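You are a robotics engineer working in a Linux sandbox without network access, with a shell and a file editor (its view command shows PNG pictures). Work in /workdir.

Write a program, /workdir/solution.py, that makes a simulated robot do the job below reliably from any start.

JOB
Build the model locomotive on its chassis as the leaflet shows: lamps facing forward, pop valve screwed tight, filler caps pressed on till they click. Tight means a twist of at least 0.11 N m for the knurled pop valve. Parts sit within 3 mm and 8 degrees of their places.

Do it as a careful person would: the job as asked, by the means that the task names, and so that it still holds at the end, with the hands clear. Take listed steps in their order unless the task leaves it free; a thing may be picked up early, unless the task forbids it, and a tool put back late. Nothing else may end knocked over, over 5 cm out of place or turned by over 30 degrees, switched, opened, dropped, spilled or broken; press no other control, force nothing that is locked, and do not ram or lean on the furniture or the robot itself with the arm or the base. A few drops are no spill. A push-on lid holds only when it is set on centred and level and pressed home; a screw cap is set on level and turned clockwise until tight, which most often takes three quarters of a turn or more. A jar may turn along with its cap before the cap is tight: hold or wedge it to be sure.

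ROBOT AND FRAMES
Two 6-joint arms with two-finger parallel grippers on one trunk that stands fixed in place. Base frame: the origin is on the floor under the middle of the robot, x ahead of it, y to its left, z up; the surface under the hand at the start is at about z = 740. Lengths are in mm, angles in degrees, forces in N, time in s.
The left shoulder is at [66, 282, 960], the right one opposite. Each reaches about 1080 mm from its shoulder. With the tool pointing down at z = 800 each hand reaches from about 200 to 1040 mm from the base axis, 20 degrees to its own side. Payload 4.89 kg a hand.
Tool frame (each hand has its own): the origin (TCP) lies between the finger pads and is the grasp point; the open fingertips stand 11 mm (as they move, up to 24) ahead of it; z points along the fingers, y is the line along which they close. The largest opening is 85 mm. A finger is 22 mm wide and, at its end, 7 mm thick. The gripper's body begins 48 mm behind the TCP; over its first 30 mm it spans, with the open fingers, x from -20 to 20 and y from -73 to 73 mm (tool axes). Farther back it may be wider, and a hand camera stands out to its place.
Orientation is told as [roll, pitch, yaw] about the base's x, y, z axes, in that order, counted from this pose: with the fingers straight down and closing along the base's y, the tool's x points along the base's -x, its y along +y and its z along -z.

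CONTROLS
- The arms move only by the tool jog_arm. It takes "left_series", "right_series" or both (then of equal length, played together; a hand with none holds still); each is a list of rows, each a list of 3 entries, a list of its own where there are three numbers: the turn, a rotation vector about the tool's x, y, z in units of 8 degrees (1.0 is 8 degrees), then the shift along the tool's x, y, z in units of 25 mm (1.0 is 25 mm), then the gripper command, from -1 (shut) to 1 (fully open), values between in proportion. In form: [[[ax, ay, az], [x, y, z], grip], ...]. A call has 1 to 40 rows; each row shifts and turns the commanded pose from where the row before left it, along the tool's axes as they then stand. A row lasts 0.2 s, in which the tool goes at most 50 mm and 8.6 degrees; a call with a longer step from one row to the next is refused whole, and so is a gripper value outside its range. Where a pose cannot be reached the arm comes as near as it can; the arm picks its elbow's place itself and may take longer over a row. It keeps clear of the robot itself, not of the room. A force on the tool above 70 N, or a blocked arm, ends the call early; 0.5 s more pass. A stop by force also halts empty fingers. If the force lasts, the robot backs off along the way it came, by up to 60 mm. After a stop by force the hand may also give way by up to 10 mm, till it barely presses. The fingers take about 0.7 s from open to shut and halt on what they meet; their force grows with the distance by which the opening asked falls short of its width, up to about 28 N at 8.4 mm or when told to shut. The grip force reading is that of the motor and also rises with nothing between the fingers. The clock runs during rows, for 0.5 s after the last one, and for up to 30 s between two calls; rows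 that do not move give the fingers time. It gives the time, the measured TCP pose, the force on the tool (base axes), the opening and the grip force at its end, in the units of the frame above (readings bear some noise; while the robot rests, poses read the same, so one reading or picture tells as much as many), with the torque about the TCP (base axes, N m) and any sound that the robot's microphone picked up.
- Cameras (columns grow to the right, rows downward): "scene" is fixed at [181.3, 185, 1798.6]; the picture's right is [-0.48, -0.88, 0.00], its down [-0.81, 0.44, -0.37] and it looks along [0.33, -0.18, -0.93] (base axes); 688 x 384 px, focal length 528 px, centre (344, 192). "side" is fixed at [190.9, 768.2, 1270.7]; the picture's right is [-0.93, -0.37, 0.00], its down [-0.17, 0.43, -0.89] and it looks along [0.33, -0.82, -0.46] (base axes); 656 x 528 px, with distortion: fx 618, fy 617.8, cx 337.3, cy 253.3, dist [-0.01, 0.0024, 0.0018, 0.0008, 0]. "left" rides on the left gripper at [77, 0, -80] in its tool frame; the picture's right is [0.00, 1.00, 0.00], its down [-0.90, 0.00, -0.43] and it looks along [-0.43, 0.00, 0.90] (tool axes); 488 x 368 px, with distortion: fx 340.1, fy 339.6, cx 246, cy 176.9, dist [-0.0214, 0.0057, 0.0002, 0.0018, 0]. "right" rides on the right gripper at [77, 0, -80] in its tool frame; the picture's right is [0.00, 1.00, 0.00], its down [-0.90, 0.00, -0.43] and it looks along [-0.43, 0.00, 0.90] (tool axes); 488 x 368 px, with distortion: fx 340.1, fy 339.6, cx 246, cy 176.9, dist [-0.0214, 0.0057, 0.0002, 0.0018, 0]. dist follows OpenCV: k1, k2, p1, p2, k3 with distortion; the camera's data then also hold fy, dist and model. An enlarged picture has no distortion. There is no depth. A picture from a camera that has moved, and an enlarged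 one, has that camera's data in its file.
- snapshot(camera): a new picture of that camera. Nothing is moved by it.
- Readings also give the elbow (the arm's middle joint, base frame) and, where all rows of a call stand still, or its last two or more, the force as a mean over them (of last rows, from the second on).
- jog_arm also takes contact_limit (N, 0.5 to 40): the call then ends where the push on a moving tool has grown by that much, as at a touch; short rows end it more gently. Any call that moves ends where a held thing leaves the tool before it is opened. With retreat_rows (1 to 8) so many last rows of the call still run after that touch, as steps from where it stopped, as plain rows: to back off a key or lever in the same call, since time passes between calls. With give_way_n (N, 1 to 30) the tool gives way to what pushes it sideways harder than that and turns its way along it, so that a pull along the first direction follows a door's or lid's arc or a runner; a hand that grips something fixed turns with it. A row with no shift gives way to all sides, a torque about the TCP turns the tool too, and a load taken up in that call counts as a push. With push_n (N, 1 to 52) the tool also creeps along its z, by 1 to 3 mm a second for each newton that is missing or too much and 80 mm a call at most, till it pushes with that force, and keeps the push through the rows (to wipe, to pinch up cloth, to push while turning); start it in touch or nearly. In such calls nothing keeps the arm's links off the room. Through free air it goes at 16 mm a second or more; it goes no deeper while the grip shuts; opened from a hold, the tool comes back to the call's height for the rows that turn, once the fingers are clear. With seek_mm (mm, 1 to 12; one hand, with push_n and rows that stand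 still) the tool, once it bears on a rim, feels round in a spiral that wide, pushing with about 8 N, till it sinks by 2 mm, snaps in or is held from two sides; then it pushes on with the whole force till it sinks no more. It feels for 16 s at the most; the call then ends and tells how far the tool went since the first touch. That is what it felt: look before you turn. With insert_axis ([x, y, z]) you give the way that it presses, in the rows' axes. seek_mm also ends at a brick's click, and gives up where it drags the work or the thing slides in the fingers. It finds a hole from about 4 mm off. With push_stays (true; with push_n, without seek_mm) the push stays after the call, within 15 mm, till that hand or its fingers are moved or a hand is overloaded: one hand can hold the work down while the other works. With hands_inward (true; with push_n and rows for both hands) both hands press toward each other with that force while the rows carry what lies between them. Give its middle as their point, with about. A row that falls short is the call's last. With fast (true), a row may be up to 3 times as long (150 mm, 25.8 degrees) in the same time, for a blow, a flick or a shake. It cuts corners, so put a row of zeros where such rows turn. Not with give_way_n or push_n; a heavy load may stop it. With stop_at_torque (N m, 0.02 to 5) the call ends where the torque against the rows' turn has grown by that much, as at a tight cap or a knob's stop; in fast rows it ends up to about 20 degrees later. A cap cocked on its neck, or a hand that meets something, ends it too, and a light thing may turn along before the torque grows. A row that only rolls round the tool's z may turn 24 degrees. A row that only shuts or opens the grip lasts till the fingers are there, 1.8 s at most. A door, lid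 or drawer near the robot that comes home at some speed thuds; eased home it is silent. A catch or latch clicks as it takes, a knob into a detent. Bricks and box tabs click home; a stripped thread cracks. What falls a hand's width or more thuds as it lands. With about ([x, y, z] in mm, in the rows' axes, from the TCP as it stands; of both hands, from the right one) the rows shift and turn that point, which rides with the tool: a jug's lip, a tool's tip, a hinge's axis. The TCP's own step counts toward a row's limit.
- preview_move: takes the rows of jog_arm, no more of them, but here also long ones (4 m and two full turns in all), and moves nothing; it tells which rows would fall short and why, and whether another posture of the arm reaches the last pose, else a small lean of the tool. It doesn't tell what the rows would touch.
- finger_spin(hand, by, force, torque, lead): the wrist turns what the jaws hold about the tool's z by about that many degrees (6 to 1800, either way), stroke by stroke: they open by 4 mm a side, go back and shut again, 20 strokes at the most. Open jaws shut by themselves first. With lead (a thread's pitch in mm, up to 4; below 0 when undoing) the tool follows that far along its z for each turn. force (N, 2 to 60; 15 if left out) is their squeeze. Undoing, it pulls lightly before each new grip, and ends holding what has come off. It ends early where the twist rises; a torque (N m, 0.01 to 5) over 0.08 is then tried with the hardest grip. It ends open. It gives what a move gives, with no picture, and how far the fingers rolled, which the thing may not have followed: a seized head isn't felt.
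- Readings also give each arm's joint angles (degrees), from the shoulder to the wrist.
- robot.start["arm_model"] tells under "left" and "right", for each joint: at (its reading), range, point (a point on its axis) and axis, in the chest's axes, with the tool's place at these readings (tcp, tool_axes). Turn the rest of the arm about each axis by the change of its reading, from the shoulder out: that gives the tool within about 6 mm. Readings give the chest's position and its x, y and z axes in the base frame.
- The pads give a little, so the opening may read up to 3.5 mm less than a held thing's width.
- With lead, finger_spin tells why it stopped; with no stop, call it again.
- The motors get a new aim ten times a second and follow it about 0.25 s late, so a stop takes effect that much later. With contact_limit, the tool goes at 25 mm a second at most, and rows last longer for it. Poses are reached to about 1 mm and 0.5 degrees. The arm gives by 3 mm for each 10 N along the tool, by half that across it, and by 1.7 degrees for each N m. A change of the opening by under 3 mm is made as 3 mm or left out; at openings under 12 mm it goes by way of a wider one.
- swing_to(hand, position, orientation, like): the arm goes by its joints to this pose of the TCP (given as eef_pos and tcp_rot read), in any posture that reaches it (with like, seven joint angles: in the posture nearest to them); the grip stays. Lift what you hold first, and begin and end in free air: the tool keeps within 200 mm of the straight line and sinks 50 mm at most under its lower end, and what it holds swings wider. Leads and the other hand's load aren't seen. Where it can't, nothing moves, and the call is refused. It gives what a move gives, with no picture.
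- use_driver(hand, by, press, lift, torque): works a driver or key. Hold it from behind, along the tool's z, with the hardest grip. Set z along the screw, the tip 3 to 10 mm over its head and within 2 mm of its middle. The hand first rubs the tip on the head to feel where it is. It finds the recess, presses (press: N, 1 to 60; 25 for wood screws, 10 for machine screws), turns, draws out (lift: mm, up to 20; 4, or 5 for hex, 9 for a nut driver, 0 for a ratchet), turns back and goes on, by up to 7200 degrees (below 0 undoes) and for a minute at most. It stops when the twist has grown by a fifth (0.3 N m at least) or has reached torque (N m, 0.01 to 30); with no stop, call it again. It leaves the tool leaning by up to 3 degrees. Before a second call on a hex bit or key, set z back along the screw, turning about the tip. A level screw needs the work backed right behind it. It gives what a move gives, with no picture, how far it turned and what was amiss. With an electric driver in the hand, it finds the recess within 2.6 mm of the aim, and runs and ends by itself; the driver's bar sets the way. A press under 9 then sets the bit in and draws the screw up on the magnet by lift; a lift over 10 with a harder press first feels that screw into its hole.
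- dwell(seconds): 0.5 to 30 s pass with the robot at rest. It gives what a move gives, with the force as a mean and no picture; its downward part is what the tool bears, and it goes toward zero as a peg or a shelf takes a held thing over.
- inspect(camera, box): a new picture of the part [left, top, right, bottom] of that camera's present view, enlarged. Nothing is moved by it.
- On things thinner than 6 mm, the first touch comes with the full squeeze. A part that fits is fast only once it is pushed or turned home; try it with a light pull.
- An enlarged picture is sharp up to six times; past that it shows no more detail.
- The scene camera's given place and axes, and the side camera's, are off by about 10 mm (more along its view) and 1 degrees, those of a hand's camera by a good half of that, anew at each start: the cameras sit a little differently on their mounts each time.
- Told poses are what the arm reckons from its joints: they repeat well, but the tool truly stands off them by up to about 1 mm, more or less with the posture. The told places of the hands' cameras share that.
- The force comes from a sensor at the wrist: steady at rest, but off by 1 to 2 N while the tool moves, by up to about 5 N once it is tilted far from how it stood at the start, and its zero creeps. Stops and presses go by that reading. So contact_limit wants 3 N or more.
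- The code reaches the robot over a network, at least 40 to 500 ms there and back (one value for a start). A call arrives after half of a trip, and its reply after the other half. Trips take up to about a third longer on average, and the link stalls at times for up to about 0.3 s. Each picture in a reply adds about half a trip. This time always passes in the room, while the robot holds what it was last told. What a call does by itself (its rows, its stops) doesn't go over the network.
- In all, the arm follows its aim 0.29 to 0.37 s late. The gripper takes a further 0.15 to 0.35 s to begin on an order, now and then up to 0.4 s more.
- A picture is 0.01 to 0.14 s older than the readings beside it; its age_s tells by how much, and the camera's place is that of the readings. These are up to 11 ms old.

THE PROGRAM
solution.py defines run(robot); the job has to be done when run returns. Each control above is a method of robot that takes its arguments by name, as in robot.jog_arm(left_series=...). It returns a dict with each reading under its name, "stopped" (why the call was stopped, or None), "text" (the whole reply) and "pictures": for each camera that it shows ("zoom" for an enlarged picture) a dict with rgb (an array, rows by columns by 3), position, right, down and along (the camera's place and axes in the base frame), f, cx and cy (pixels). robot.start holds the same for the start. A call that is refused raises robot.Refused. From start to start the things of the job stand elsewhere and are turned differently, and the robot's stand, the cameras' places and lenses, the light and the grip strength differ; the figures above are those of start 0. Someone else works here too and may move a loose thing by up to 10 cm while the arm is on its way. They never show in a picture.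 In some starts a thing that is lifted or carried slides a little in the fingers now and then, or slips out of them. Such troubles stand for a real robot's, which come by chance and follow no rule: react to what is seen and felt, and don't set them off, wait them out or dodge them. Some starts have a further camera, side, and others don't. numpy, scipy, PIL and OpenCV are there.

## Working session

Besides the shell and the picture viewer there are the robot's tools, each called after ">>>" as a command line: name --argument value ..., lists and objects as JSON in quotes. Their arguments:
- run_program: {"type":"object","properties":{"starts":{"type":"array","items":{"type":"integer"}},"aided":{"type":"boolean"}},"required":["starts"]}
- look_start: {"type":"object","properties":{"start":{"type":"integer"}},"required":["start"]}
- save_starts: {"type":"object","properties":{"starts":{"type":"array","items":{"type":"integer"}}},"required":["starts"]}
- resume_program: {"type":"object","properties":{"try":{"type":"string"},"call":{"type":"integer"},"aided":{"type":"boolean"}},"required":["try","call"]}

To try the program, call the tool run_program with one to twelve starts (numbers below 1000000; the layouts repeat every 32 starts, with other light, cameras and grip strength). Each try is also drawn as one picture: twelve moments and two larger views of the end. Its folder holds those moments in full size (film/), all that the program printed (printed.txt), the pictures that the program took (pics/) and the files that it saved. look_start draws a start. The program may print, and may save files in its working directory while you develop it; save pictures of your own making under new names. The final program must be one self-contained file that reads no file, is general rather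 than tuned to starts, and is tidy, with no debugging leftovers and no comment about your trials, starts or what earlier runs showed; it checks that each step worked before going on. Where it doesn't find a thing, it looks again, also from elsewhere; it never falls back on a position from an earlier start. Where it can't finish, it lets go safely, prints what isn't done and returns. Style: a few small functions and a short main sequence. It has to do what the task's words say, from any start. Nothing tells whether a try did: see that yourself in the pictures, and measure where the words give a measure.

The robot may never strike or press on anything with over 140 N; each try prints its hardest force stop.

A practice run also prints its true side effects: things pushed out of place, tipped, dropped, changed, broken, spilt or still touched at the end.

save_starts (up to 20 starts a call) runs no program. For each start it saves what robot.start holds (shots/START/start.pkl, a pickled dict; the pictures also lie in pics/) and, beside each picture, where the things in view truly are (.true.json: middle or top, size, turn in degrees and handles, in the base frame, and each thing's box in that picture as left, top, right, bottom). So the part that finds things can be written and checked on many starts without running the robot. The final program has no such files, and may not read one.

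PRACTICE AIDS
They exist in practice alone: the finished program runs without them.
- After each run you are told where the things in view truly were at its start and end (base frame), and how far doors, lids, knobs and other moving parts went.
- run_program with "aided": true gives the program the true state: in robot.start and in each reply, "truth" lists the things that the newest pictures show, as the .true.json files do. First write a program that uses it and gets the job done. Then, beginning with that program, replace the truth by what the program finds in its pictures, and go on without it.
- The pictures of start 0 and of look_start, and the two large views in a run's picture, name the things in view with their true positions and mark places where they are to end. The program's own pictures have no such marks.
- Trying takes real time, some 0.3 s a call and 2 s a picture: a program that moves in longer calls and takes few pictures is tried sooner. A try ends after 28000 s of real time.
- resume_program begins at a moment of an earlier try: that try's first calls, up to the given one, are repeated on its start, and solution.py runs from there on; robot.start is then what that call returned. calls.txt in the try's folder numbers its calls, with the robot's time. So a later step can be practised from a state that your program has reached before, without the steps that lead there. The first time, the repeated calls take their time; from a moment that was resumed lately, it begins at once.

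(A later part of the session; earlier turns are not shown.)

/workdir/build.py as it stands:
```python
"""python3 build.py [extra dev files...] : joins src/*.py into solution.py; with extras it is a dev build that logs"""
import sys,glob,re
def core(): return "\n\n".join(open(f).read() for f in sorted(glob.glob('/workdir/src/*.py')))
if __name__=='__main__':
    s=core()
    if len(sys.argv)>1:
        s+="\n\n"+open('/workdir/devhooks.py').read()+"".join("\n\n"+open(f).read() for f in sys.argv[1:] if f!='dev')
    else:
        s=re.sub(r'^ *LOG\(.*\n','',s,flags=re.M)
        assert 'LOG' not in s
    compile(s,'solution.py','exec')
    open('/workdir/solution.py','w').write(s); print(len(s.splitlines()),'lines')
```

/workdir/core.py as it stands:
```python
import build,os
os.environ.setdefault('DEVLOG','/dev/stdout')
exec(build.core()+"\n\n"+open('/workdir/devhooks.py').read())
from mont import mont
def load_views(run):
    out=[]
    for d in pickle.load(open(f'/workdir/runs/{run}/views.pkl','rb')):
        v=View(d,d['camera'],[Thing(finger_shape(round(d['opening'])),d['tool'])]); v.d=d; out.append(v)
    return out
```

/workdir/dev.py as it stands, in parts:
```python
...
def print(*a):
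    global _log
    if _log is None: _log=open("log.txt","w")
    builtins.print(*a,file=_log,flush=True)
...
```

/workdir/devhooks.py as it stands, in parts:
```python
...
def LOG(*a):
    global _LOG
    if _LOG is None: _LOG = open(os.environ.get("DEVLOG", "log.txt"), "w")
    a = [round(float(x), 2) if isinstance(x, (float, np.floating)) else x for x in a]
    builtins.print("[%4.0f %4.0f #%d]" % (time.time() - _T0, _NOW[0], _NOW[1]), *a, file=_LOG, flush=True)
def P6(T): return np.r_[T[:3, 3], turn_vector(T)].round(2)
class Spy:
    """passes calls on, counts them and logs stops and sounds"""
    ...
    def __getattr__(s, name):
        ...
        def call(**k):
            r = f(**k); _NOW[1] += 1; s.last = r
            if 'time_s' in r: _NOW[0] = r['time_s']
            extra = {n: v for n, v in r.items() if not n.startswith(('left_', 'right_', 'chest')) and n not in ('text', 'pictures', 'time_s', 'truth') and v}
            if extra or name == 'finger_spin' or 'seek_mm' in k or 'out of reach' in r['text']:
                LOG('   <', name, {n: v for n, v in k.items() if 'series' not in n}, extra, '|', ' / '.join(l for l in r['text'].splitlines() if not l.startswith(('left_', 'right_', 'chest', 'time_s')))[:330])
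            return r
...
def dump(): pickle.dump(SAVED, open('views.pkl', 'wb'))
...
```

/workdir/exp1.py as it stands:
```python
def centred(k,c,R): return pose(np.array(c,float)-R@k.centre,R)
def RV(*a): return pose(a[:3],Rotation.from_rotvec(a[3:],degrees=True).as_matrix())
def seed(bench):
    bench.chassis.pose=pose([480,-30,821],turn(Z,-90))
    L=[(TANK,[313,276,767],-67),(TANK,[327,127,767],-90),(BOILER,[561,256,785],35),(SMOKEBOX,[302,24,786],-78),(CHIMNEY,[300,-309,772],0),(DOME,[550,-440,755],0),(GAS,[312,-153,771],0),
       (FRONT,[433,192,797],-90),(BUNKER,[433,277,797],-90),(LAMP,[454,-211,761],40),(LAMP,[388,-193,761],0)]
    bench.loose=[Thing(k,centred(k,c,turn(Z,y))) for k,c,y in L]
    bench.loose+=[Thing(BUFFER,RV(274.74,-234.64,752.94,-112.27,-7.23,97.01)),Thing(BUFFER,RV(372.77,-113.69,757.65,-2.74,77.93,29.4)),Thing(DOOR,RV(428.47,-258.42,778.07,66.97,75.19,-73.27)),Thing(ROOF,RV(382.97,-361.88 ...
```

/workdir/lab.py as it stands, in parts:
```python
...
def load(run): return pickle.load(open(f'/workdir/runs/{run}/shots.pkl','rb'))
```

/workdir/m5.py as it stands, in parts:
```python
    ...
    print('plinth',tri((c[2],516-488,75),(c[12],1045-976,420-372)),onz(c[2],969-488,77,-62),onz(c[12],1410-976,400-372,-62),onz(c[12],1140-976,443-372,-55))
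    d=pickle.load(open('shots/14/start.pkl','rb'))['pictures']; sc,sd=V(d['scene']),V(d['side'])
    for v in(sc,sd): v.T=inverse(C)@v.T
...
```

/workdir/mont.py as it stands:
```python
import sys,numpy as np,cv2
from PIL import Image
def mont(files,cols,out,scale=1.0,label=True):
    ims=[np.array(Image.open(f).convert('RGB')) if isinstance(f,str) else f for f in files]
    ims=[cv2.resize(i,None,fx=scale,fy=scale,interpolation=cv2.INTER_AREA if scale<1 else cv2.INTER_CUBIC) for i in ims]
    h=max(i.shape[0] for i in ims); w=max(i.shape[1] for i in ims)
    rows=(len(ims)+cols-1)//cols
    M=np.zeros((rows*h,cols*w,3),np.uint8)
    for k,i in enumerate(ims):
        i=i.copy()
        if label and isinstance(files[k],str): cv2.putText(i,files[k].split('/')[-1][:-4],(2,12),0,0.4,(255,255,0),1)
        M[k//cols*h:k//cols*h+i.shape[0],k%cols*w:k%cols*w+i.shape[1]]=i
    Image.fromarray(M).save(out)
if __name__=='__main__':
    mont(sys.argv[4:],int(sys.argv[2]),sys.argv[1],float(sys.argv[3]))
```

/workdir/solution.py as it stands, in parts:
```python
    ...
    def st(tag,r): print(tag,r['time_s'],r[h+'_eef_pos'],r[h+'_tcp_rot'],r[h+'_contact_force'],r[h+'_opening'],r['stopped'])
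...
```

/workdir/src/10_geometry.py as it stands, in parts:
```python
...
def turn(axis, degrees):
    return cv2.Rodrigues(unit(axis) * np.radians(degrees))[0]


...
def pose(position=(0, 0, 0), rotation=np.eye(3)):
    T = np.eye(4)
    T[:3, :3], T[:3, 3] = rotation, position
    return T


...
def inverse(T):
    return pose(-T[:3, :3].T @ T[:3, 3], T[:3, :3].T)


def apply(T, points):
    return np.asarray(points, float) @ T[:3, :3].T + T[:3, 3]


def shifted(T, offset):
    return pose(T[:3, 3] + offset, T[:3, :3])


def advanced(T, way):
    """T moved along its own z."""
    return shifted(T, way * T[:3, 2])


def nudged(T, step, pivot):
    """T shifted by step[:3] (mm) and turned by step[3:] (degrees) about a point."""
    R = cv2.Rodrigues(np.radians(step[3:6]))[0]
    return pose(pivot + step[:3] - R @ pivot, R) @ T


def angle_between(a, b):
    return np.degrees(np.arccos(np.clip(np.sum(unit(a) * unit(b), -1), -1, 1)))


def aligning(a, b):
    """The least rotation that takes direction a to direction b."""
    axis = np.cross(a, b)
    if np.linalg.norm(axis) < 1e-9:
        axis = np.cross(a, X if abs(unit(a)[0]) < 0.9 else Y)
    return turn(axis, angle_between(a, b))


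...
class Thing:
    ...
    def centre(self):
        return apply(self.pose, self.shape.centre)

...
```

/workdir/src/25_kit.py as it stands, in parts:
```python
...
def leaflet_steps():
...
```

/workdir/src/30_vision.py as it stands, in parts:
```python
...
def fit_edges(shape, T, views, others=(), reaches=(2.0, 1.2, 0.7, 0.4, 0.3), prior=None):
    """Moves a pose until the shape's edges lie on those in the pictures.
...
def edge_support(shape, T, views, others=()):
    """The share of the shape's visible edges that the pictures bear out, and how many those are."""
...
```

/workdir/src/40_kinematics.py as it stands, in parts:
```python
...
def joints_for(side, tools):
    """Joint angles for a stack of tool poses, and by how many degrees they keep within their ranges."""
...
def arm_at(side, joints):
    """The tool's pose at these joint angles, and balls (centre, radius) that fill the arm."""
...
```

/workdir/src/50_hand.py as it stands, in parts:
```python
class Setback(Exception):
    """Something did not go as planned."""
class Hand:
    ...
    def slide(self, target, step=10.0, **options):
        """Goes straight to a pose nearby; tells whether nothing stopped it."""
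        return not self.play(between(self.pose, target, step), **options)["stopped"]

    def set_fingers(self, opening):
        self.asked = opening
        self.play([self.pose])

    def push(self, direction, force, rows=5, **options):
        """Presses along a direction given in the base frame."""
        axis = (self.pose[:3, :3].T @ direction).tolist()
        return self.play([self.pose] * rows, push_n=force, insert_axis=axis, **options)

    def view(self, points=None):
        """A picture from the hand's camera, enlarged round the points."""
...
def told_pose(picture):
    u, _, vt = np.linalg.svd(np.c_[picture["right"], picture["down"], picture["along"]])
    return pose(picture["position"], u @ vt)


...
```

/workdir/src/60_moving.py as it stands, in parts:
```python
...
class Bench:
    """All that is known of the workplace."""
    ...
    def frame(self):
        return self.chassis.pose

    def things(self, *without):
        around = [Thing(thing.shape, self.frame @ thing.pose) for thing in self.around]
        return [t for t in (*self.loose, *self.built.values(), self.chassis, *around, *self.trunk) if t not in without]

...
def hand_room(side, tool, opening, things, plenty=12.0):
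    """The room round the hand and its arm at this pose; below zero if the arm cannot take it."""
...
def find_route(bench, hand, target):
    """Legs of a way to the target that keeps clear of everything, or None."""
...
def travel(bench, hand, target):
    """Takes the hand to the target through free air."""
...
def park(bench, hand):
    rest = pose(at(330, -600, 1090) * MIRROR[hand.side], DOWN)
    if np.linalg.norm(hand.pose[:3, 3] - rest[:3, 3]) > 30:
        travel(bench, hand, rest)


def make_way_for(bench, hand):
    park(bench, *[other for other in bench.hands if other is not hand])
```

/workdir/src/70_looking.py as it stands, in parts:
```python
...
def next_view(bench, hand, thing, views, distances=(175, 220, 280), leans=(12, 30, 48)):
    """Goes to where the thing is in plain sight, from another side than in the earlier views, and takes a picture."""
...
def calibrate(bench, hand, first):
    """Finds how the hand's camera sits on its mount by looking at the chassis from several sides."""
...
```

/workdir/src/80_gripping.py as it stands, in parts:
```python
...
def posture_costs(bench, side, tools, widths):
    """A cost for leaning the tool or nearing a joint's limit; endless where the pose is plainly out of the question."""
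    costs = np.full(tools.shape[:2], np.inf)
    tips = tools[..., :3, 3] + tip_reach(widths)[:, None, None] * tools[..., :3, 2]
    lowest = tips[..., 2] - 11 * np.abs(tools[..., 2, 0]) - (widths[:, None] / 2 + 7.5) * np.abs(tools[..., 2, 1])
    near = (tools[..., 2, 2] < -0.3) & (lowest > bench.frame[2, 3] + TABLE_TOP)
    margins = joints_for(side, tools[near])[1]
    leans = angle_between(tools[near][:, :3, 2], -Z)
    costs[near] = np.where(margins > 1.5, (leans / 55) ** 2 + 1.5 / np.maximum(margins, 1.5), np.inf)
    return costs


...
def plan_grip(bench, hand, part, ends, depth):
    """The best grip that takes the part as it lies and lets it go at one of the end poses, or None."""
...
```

```bash
cd /workdir; export OMP_NUM_THREADS=1 OPENBLAS_NUM_THREADS=1; python3 - <<'EOF'
from core import *
S=pickle.load(open('runs/004_start14/shots.pkl','rb')); p=S[5]
T=told_pose(p)@nudged(np.eye(4),np.array([-3.77,-0.05,1.8,-0.05,0,-0.24]),np.zeros(3))
for u in ((803-488,441-368),(818-488,503-368)):
    d=T[:3,:3]@[(u[0]-p['cx'])/p['f'],(u[1]-p['cy'])/p['f'],1]; print(T[:3,3]+d*(757-T[2,3])/d[2])
EOF
cat > src/85_handling.py <<'EOF'
# ---------------------------------------------------------------- handling

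def take(bench, plan, part):
    """Grips the part and lifts it a little."""
    hand = plan.hand
    tool = plan.start @ plan.grip
    travel(bench, hand, advanced(tool, -STANDOFF))
    hand.slide(advanced(tool, -STANDOFF + 3))
    hand.set_fingers(min(plan.width + 2 * FINGER_GAP, OPEN))
    if not hand.slide(tool, 5.0, contact_limit=6):
        raise Setback("the fingers met something")
    hand.set_fingers(0)
    LOG("gripped", part.shape.name, "opening", hand.opening, "of", plan.width, "miss", P6(inverse(tool) @ hand.pose), "F", hand.force)
    if not -4 < hand.opening - plan.width < 2:
        raise Setback("the fingers did not close on the part")
    hand.load = part, centred_between_fingers(inverse(hand.pose) @ plan.start, plan.grip)


def centred_between_fingers(held, grip):
    """The fingers square a part to themselves as they close."""
    closing = held[:3, :3] @ grip[:3, 1]
    squared = pose(O, aligning(closing, Y)) @ held
    return shifted(squared, -apply(squared, grip[:3, 3])[1] * Y)
EOF
cat >> exp1.py <<'EOF'
def examine(bench,hand,part,n=2):
    views=[]; T0=part.pose
    for _ in range(n):
        views.append(next_view(bench,hand,part,views))
        part.pose=fit_edges(part.shape,part.pose,views,bench.things(part),reaches=(3,2,1.2,.7,.4,.3),prior=(T0,np.diag([.5,.5,3,1,1,.1])))
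    LOG('examined',getattr(part.shape,'name',''),P6(part.pose),'moved',P6(inverse(T0)@part.pose),'support',edge_support(part.shape,part.pose,views,bench.things(part)),'views',[v.index for v in views])
    return views
def goal_of(bench,step):
    if step.host: return bench.built[step.host].pose@inverse(step.host.place)@step.place
    return bench.frame@step.place
def best_plan(bench,part,ends,depth):
    t=time.time(); plans=[p for h in bench.hands for p in [plan_grip(bench,h,part,ends,depth)] if p]
    for p in plans: LOG('  plan',p.hand.side,'cost',p.cost,'w',p.width,'grip',p.grip[:3,3],'z',p.grip[:3,2],'leans',angle_between((p.start@p.grip)[:3,2],-Z).round(),angle_between((p.end@p.grip)[:3,2],-Z).round(),'t',time.time()-t)
    return min(plans,key=lambda p:p.cost) if plans else None
def state(hand,end,tag):
    part=hand.load[0]; r=hand.robot.last
    LOG('   ',tag,'off seat',P6(inverse(end)@hand.pose@hand.load[1]),'F',hand.force,'Tq',r.get(hand.side+'_wrist_torque'),'op',hand.opening)
def inhand(bench,hand):
    part,held=hand.load; v=hand.view(apply(part.pose,part.shape.hull)); T0=hand.pose@held
    T=fit_edges(part.shape,T0,[v],reaches=(1.5,1,.6,.4,.3)); LOG('    in hand',P6(inverse(hand.pose)@T@inverse(held)),edge_support(part.shape,T,[v]),'view',v.index)
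    return v
def pick(bench,part,ends,depth):
    hand=bench.hands[int(part.centre[1]>bench.frame[1,3])]
    make_way_for(bench,hand)
    if hand.asked<OPEN: hand.set_fingers(OPEN)
    examine(bench,hand,part)
    plan=best_plan(bench,part,ends,depth); hand=plan.hand
    make_way_for(bench,hand); take(bench,plan,part); inhand(bench,hand)
    if part.shape is DOOR: hand.slide(shifted(hand.pose,plan.start[:3,2]*24),4)
    hand.slide(shifted(hand.pose,15*Z),4); LOG('    lifted F',hand.force)
    return plan
def release(bench,plan):
    hand=plan.hand; hand.load=None; hand.set_fingers(min(plan.width+2*FINGER_GAP,OPEN))
    hand.slide(shifted(hand.pose,plan.end[:3,2]*20),5); hand.slide(advanced(hand.pose,-30),10); hand.set_fingers(OPEN)
def mount(bench,step,part,forces=(6,12,25)):
    goal=goal_of(bench,step); k=step.kind
    plan=pick(bench,part,goal@k.twins,k.depth); hand=plan.hand; end=plan.end
    tool=lambda h: advanced(end,h)@inverse(hand.load[1])
    travel(bench,hand,tool(k.depth+14)); hand.slide(tool(k.depth+4),3); state(hand,end,'over'); inhand(bench,hand)
    hand.slide(tool(-3),2,contact_limit=4); state(hand,end,'touch')
    for f in forces:
        hand.push(-end[:3,2],f,rows=8); state(hand,end,'push %d'%f)
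    if (inverse(end)@hand.pose@hand.load[1])[2,3]>2:
        hand.push(-end[:3,2],15,seek_mm=4); state(hand,end,'seek')
    inhand(bench,hand)
    release(bench,plan); part.pose=goal; bench.loose.remove(part); bench.built[step]=part
    examine(bench,hand,part); LOG('SEATED',k.name,P6(inverse(goal)@part.pose))
def begin(robot):
    robot=Spy(robot); bench=Bench(robot); seed(bench)
    bench.loose+=[Thing(VALVE,RV(386.45,-4.02,759.75,98.45,-74.2,121.11)),Thing(CAP,pose([395,131,749])),Thing(CAP,pose([CAP2[0],CAP2[1],749]))]
    for i,h in enumerate(bench.hands):
        make_way_for(bench,h); calibrate(bench,h,i==0)
    LOG('frame',P6(bench.frame))
    return bench
def run(robot):
    try:
        bench=begin(robot)
        for step in leaflet_steps()[:8]:
            mount(bench,step,[p for p in bench.loose if p.shape is step.kind][0])
    except Exception: LOG(traceback.format_exc())
    dump(); pickle.dump(_NOW,open('now.pkl','wb'))
EOF
```

```text
[393.14 131.88 757.  ]
[443.17 146.36 757.  ]
```

```bash
cd /workdir; echo "CAP2=(443.2,146)" >> exp1.py; python3 build.py exp1.py
```

```text
1135 lines
```

>>> run_program --starts '[14]'

```text
start 14: the program ran to its end; ended at 82 s after 31 calls; force stops 0; side effects: none; picture: runs/008_start14/film.png
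truly, at the start (base frame, mm): side tank middle [313.0, 276.0, 767.0], turned -67.0 degrees; side tank middle [327.0, 127.0, 767.0], turned -90.0 degrees; green boiler middle [561.0, 256.0, 785.0], turned 35.0 degrees; black smokebox middle [302.0, 24.0, 786.0], turned -78.0 degrees; smokebox door middle [430.0, -258.0, 777.0], turned -90.0 degrees; copper capped chimney middle [300.0, -309.0, 772.0], turned -79.0 degrees; brass dome middle [550.0, -440.0, 755.0], turned 20.0 degrees; red gas tank middle [312.0, -153.0, 771.0], turned -17.0 degrees; cab front middle [433.0, 192.0, 797.0], turned -90.0 degrees; coal bunker middle [433.0, 277.0, 797.0], turned -90.0 degrees; cab roof middle [383.0, -362.0, 763.0], turned -16.0 degrees; front buffer middle [276.0, -235.0, 752.0], turned 160.0 degrees; white head lamp middle [454.0, -211.0, 761.0], turned 40.0 degrees; front buffer middle [374.0, -114.0, 757.0], turned 19.0 degrees; white head lamp middle [388.0, -193.0, 761.0], turned 9.0 degrees; tank filler cap middle [395.0, 131.0, 755.0], turned 46.0 degrees
truly, at the end (base frame, mm): side tank middle [313.0, 276.0, 767.0], turned -67.0 degrees; side tank middle [327.0, 127.0, 767.0], turned -90.0 degrees; green boiler middle [561.0, 256.0, 785.0], turned 35.0 degrees; black smokebox middle [302.0, 24.0, 786.0], turned -78.0 degrees; smokebox door middle [430.0, -258.0, 777.0], turned -90.0 degrees; copper capped chimney middle [300.0, -309.0, 772.0], turned -79.0 degrees; brass dome middle [550.0, -440.0, 755.0], turned 20.0 degrees; red gas tank middle [312.0, -153.0, 771.0], turned -17.0 degrees; cab front middle [433.0, 192.0, 797.0], turned -90.0 degrees; coal bunker middle [433.0, 277.0, 797.0], turned -90.0 degrees; cab roof middle [383.0, -362.0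, 763.0], turned -16.0 degrees; front buffer middle [276.0, -235.0, 752.0], turned 160.0 degrees; white head lamp middle [454.0, -211.0, 761.0], turned 40.0 degrees; front buffer middle [374.0, -114.0, 757.0], turned 19.0 degrees; white head lamp middle [388.0, -193.0, 761.0], turned 9.0 degrees; tank filler cap middle [395.0, 131.0, 755.0], turned 46.0 degrees
```

```bash
cd /workdir; cat runs/008_start14/log.txt | cut -c1-260
```

```text
[   1    4 #1]    < jog_arm {} {"left joints allow a turn about the tool's z of": [110.0, -230.0]} | left joints allow a turn about the tool's z of: [110.0, -230.0]
[   2    6 #2]    < jog_arm {} {"right joints allow a turn about the tool's z of": [150.0, -190.0]} | right joints allow a turn about the tool's z of: [150.0, -190.0]
[   5   12 #4]    < jog_arm {} {"right joints allow a turn about the tool's z of": [50.0, -300.0]} | right joints allow a turn about the tool's z of: [50.0, -300.0]
[   7   16 #6]    < jog_arm {} {"right joints allow a turn about the tool's z of": [70.0, -270.0]} | right joints allow a turn about the tool's z of: [70.0, -270.0]
[   9   20 #8]    < jog_arm {} {"right joints allow a turn about the tool's z of": [60.0, -290.0]} | right joints allow a turn about the tool's z of: [60.0, -290.0]
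[  12   26 #10]    < jog_arm {} {"right joints allow a turn about the tool's z of": [150.0, -190.0]} | right joints allow a turn about the tool's z of: [150.0, -190.0]
[  14   32 #12]    < jog_arm {} {"right joints allow a turn about the tool's z of": [70.0, -270.0]} | right joints allow a turn about the tool's z of: [70.0, -270.0]
[  15   32 #13] calibration right [ 1.88 -0.9  -3.33  0.49  0.05 -0.28 -1.29  1.73  0.91  0.24] 0.37
[  17   37 #14]    < jog_arm {} {"right joints allow a turn about the tool's z of": [230.0, -110.0]} | right joints allow a turn about the tool's z of: [230.0, -110.0]
[  20   46 #15]    < jog_arm {} {"left joints allow a turn about the tool's z of": [10.0, -340.0]} | left joints allow a turn about the tool's z of: [10.0, -340.0]
[  24   51 #17]    < jog_arm {} {"left joints allow a turn about the tool's z of": [50.0, -300.0]} | left joints allow a turn about the tool's z of: [50.0, -300.0]
[  26   55 #19]    < jog_arm {} {"left joints allow a turn about the tool's z of": [160.0, -180.0]} | left joints allow a turn about the tool's z of: [160.0, -180.0]
[  28   60 #21]    < jog_arm {} {"left joints allow a turn about the tool's z of": [240.0, -100.0]} | left joints allow a turn about the tool's z of: [240.0, -100.0]
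[  30   63 #23]    < jog_arm {} {"left joints allow a turn about the tool's z of": [280.0, -70.0]} | left joints allow a turn about the tool's z of: [280.0, -70.0]
[  32   67 #25]    < jog_arm {} {"left joints allow a turn about the tool's z of": [250.0, -90.0]} | left joints allow a turn about the tool's z of: [250.0, -90.0]
[  33   67 #26] calibration left [-4.28 -0.3   2.75  0.01  0.07 -0.41 -0.26 -1.86 -1.85 -0.28] 0.42
[  33   67 #26] frame [478.71 -28.27 821.91   0.     0.   -89.76]
[  34   71 #27]    < jog_arm {} {"left joints allow a turn about the tool's z of": [220.0, -120.0]} | left joints allow a turn about the tool's z of: [220.0, -120.0]
[  37   76 #29]    < jog_arm {} {"left joints allow a turn about the tool's z of": [260.0, -80.0]} | left joints allow a turn about the tool's z of: [260.0, -80.0]
[  37   76 #30] examined side tank [311.92 277.87 750.74   0.14  -0.2  -67.43] moved [-2.14 -0.27  1.74  0.22 -0.08 -0.43] support (np.float64(0.8932126391302084), 495) views [12, 13]
[  38   76 #30]   plan right cost 0.94 w 23.6 grip [ 4.28  0.   30.13] z [ 0.  0. -1.] leans 0.0 0.0 t 0.43
[  38   76 #30]   plan left cost 1.88 w 23.6 grip [-17.05   0.    38.87] z [-0.26  0.   -0.97] leans 15.0 15.0 t 0.43
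[  39   82 #31]    < jog_arm {} {"left joints allow a turn about the tool's z of": [110.0, -230.0]} | left joints allow a turn about the tool's z of: [110.0, -230.0]
[  42   82 #31] Traceback (most recent call last):
  File "solution.py", line 1132, in run
    mount(bench,step,[p for p in bench.loose if p.shape is step.kind][0])
    ~~~~~^^^^^^^^^^^^^^^^^^^^^^^^^^^^^^^^^^^^^^^^^^^^^^^^^^^^^^^^^^^^^^^^
  File "solution.py", line 1110, in mount
    plan=pick(bench,part,goal@k.twins,k.depth); hand=plan.hand; end=plan.end
  File "solution.py", line 1101, in pick
    make_way_for(bench,hand); take(bench,plan,part); inhand(bench,hand)
                              ~~~~^^^^^^^^^^^^^^^^^
  File "solution.py", line 1004, in take
    travel(bench, hand, advanced(tool, -STANDOFF))
    ~~~~~~^^^^^^^^^^^^^^^^^^^^^^^^^^^^^^^^^^^^^^^^
  File "solution.py", line 804, in travel
    raise Setback("no free way for the hand")
<run_path>.Setback: no free way for the hand
```

View /workdir/runs/008_start14/film.png

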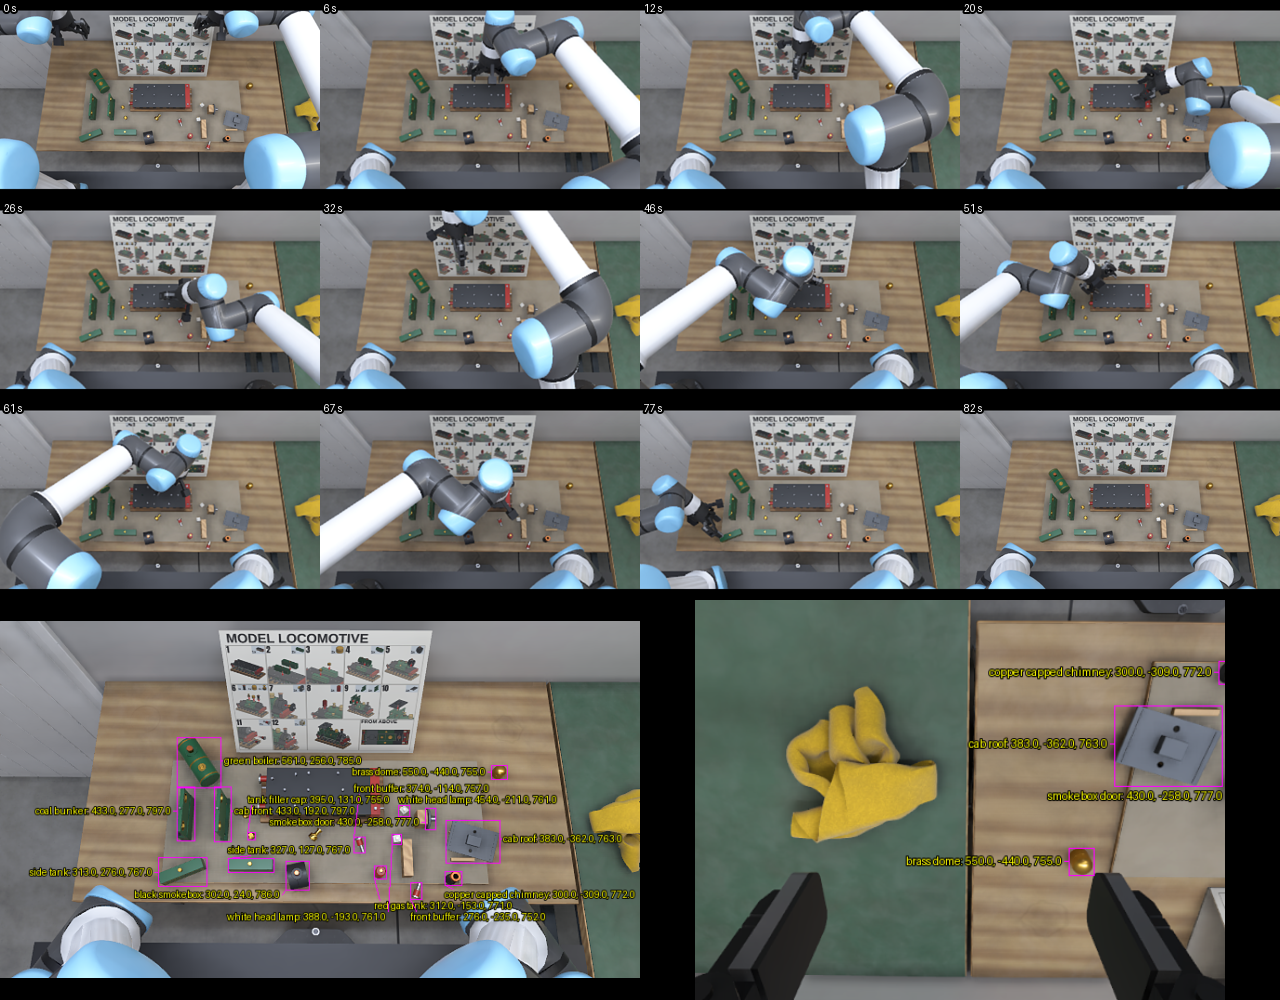

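```bash
cd /workdir; python3 - <<'EOF'
from mont import mont
import glob,os
f=[f'shots/{i}/pics/000_side.png' for i in range(16) if os.path.exists(f'shots/{i}/pics/000_side.png')]
print(f); mont(f,4,'v/a.png',0.55)
EOF
ls runs/008_start14/film
```

```text
['shots/0/pics/000_side.png', 'shots/1/pics/000_side.png', 'shots/2/pics/000_side.png', 'shots/3/pics/000_side.png', 'shots/4/pics/000_side.png', 'shots/5/pics/000_side.png', 'shots/6/pics/000_side.png', 'shots/7/pics/000_side.png', 'shots/8/pics/000_side.png', 'shots/9/pics/000_side.png', 'shots/10/pics/000_side.png', 'shots/11/pics/000_side.png', 'shots/12/pics/000_side.png', 'shots/13/pics/000_side.png', 'shots/14/pics/000_side.png', 'shots/15/pics/000_side.png']
00_0s.png
01_6s.png
02_12s.png
03_20s.png
04_26s.png
05_32s.png
06_46s.png
07_51s.png
08_61s.png
09_67s.png
10_77s.png
11_82s.png
```

View /workdir/v/scenes0.png

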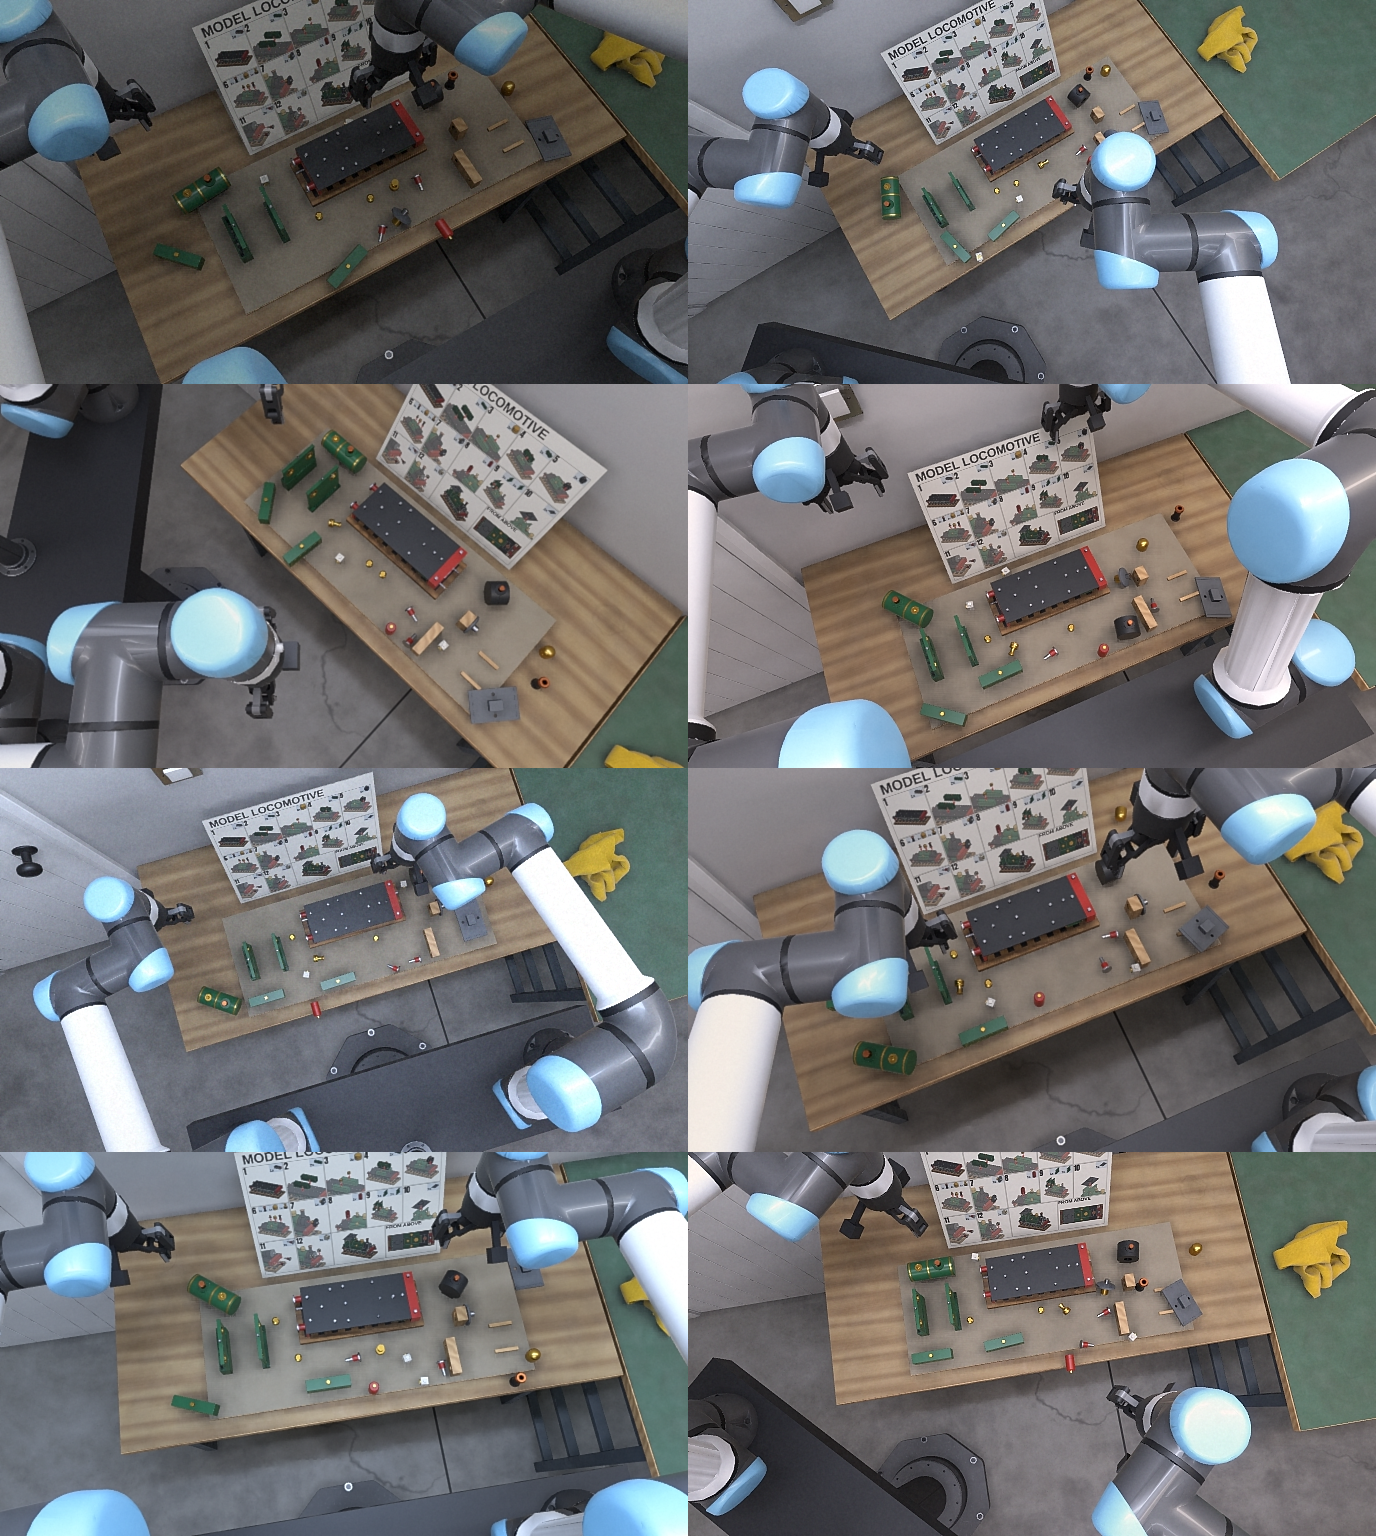

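```bash
cd /workdir; export OMP_NUM_THREADS=1; python3 - <<'EOF'
from core import *
def ray(n,u):
    p=pickle.load(open(f'shots/{n}/start.pkl','rb'))['pictures']['scene']; T=told_pose(p)
    return T[:3,3],T[:3,:3]@[(u[0]-p['cx'])/p['f'],(u[1]-p['cy'])/p['f'],1]
F={4:pose([580,-30,821],turn(Z,-90)),1:pose([785,35,821],turn(Z,-45)),7:pose([785,35,821],turn(Z,-45)),6:pose([580,-80,821],turn(Z,-90)),3:pose([430,-80,821],turn(Z,-90))}
for n,u in ((4,(0,202)),(4,(60,183)),(1,(0,290)),(1,(140,215)),(7,(0,190)),(7,(110,155)),(6,(0,200)),(6,(110,178)),(3,(20,280)),(3,(115,240))):
    o,d=ray(n,u); print(n,apply(inverse(F[n]),o+d*(0-o[2])/d[2]))
o,d=ray(4,(25,92)); 
for z in (900,1000,1100): print(apply(inverse(F[4]),o+d*(z-o[2])/d[2]))
ims=[pickle.load(open(f'shots/{n}/start.pkl','rb'))['pictures']['scene']['rgb'] for n in (8,9,10,11,12,13,14,15)]
mont(ims,3,'v/a.png',0.8)
EOF
```

```text
4 [-1439.55   285.59  -821.  ]
4 [-1178.38   290.68  -821.  ]
1 [-1499.62   449.92  -821.  ]
1 [-834.28  423.62 -821.  ]
7 [-1439.52   215.01  -821.  ]
7 [-969.13  287.2  -821.  ]
6 [-1281.92   300.13  -821.  ]
6 [-879.13  321.08 -821.  ]
3 [-1202.37   459.33  -821.  ]
3 [-827.15  482.25 -821.  ]
[-764.94  317.27   79.  ]
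[-713.84  273.36  179.  ]
[-662.73  229.46  279.  ]
```

View /workdir/v/a.png

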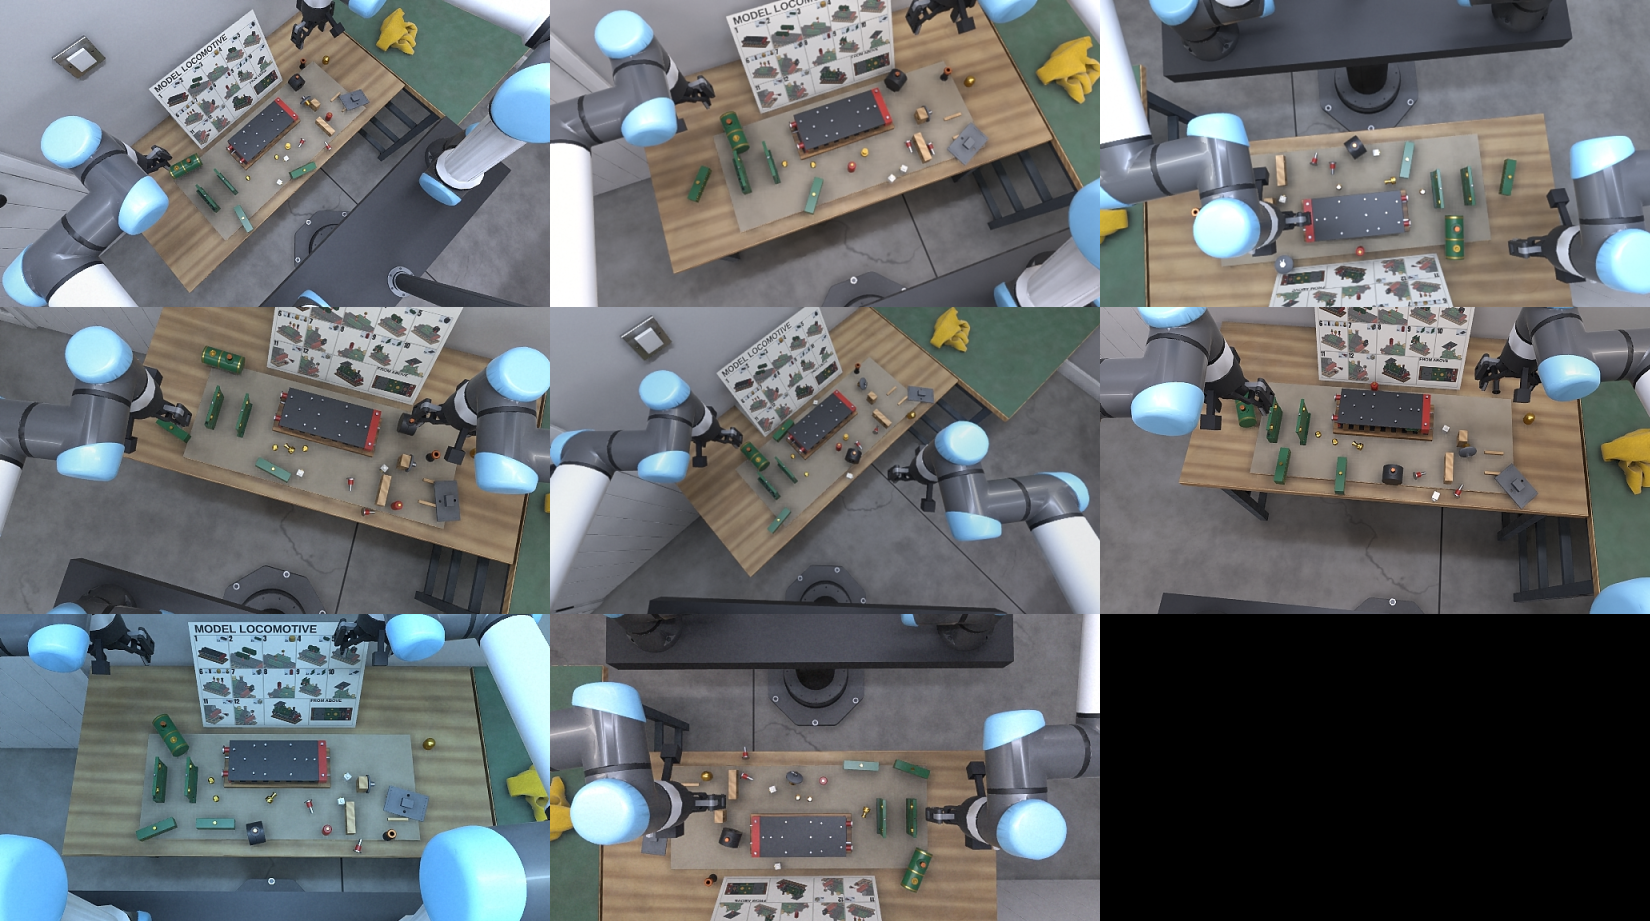

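```bash
cd /workdir; export OMP_NUM_THREADS=1; python3 - <<'EOF'
import re
p='src/60_moving.py'; s=open(p).read()
s=s.replace("at(330, -600, 1090)","at(220, -730, 1100)")
open(p,'w').write(s)
p='src/80_gripping.py'; s=open(p).read()
s=s.replace("""    costs[near] = np.where(margins > 1.5, (leans / 55) ** 2 + 1.5 / np.maximum(margins, 1.5), np.inf)""",
"""    beyond = np.maximum(tools[near][:, 1, 3] * MIRROR[side][1], 0)
    costs[near] = np.where(margins > 1.5, (leans / 55) ** 2 + 1.5 / np.maximum(margins, 1.5) + beyond / 300, np.inf)""")
open(p,'w').write(s)
p='devhooks.py'; s=open(p).read()
s=s.replace("('left_', 'right_', 'chest'))","('left', 'right', 'chest'))").replace("('left_', 'right_', 'chest', 'time_s')","('left_', 'right_', 'chest', 'time_s', 'left joints', 'right joints')")
open(p,'w').write(s)
from core import *
for side in ('right','left'): print(joints_for(side,pose(at(220,-730,1100)*MIRROR[side],DOWN)))
EOF
python3 build.py exp1.py
```

```text
(array([-85.29, -23.55, 114.66,  91.11,  90.  , -85.29]), np.float64(34.71085932373596))
(array([-85.29, -23.55, 114.66,  91.11,  90.  , -85.29]), np.float64(34.71085932373596))
1136 lines
```

>>> run_program --starts '[14]'

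```text
start 14: the program ran to its end; ended at 83 s after 32 calls; force stops 0; side effects: none; picture: runs/009_start14/film.png
truly, at the start (base frame, mm): side tank middle [313.0, 276.0, 767.0], turned -67.0 degrees; side tank middle [327.0, 127.0, 767.0], turned -90.0 degrees; green boiler middle [561.0, 256.0, 785.0], turned 35.0 degrees; black smokebox middle [302.0, 24.0, 786.0], turned -78.0 degrees; smokebox door middle [430.0, -258.0, 777.0], turned -90.0 degrees; copper capped chimney middle [300.0, -309.0, 772.0], turned -79.0 degrees; brass dome middle [550.0, -440.0, 755.0], turned 20.0 degrees; red gas tank middle [312.0, -153.0, 771.0], turned -17.0 degrees; cab front middle [433.0, 192.0, 797.0], turned -90.0 degrees; coal bunker middle [433.0, 277.0, 797.0], turned -90.0 degrees; cab roof middle [383.0, -362.0, 763.0], turned -16.0 degrees; front buffer middle [276.0, -235.0, 752.0], turned 160.0 degrees; white head lamp middle [454.0, -211.0, 761.0], turned 40.0 degrees; front buffer middle [374.0, -114.0, 757.0], turned 19.0 degrees; white head lamp middle [388.0, -193.0, 761.0], turned 9.0 degrees; tank filler cap middle [395.0, 131.0, 755.0], turned 46.0 degrees
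truly, at the end (base frame, mm): side tank middle [313.0, 276.0, 767.0], turned -67.0 degrees; side tank middle [327.0, 127.0, 767.0], turned -90.0 degrees; green boiler middle [561.0, 256.0, 785.0], turned 35.0 degrees; black smokebox middle [302.0, 24.0, 786.0], turned -78.0 degrees; smokebox door middle [430.0, -258.0, 777.0], turned -90.0 degrees; copper capped chimney middle [300.0, -309.0, 772.0], turned -79.0 degrees; brass dome middle [550.0, -440.0, 755.0], turned 20.0 degrees; red gas tank middle [312.0, -153.0, 771.0], turned -17.0 degrees; cab front middle [433.0, 192.0, 797.0], turned -90.0 degrees; coal bunker middle [433.0, 277.0, 797.0], turned -90.0 degrees; cab roof middle [383.0, -362.0, 763.0], turned -16.0 degrees; front buffer middle [276.0, -235.0, 752.0], turned 160.0 degrees; white head lamp middle [454.0, -211.0, 761.0], turned 40.0 degrees; front buffer middle [374.0, -114.0, 757.0], turned 19.0 degrees; white head lamp middle [388.0, -193.0, 761.0], turned 9.0 degrees; tank filler cap middle [395.0, 131.0, 755.0], turned 46.0 degrees
```

```bash
cd /workdir; cat $(ls -d runs/* | tail -1)/log.txt | cut -c1-260
```

```text
[  15   32 #13] calibration right [ 1.41 -0.18 -3.61  0.59  0.1  -0.1  -1.34  1.45  1.05  0.09] 0.36
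[  32   71 #27] calibration left [-4.21  0.53  1.67  0.07  0.07 -0.69 -0.36 -1.48 -0.84  0.17] 0.51
[  32   71 #27] frame [478.66 -28.55 822.05   0.     0.   -89.91]
[  36   78 #31] examined side tank [312.65 277.5  750.83   0.17  -0.13 -67.14] moved [-1.52  0.26  1.83  0.2  -0.01 -0.14] support (np.float64(0.8182945621215619), 496) views [12, 13]
[  37   78 #31]   plan right cost 1.88 w 23.6 grip [ 4.28  0.   30.13] z [ 0.  0. -1.] leans 0.0 0.0 t 0.58
[  37   78 #31]   plan left cost 1.91 w 23.6 grip [-18.6    0.    33.08] z [-0.26  0.   -0.97] leans 15.0 15.0 t 0.58
[  40   83 #32] Traceback (most recent call last):
  File "solution.py", line 1133, in run
    mount(bench,step,[p for p in bench.loose if p.shape is step.kind][0])
    ~~~~~^^^^^^^^^^^^^^^^^^^^^^^^^^^^^^^^^^^^^^^^^^^^^^^^^^^^^^^^^^^^^^^^
  File "solution.py", line 1111, in mount
    plan=pick(bench,part,goal@k.twins,k.depth); hand=plan.hand; end=plan.end
  File "solution.py", line 1102, in pick
    make_way_for(bench,hand); take(bench,plan,part); inhand(bench,hand)
                              ~~~~^^^^^^^^^^^^^^^^^
  File "solution.py", line 1005, in take
    travel(bench, hand, advanced(tool, -STANDOFF))
    ~~~~~~^^^^^^^^^^^^^^^^^^^^^^^^^^^^^^^^^^^^^^^^
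  File "solution.py", line 804, in travel
    raise Setback("no free way for the hand")
<run_path>.Setback: no free way for the hand
```

```bash
cd /workdir; export OMP_NUM_THREADS=1; cat > t3.py <<'EOF'
from core import *
import core
exec(open('exp1.py').read())
class R: start=pickle.load(open('shots/14/start.pkl','rb'))
b=Bench(R); seed(b)
for h in b.hands: h.pose=pose(at(220,-730,1100)*MIRROR[h.side],DOWN)
part=b.loose[0]; st=leaflet_steps()[0]
for h in b.hands:
    p=plan_grip(b,h,part,b.frame@st.place@TANK.twins,8)
    T=advanced(p.start@p.grip,-35); print(h.side,joints_for(h.side,T),hand_room(h.side,T,85,b.things()), find_route(b,h,T) is not None)
    other=arm_at(b.hands[1-b.hands.index(h)].side,b.hands[1-b.hands.index(h)].joints)[1]; arm=arm_at(h.side,joints_for(h.side,T)[0])[1]
    ap=np.linalg.norm(arm[:, None, :3] - other[:, :3], axis=2) - arm[:, 3:] - other[:, 3]; i,j=np.unravel_index(ap.argmin(),ap.shape); print(ap.min(),arm[i],other[j])
print(joints_for('left',p.start@TANK.twins@pose(at(0,0,30),DOWN)))
EOF
python3 t3.py
```

```text
right (array([ 59.87,  44.59,  77.21, 121.8 ,  90.  , -53.13]), np.float64(60.13204744770947)) 9.776346062949337 False
34.728585582476796 [ 311.33  279.94 1076.13   45.  ] [ 191.56  336.13 1126.97   62.  ]
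left (array([ 11.58,  -2.49, 147.19, 136.05, 102.3 , -54.49]), np.float64(8.805731059954496)) 8.051561375381297 True
427.9863506327363 [  16.77  287.99 1323.94   62.  ] [  53.03 -250.17 1349.59   50.  ]
(array([[  2.24,   1.68, 156.46, 158.14,  90.  , -64.76],
       [  2.24,   1.68, 156.46, 158.14,  90.  , 115.24]]), array([-0.46, -0.46]))
```

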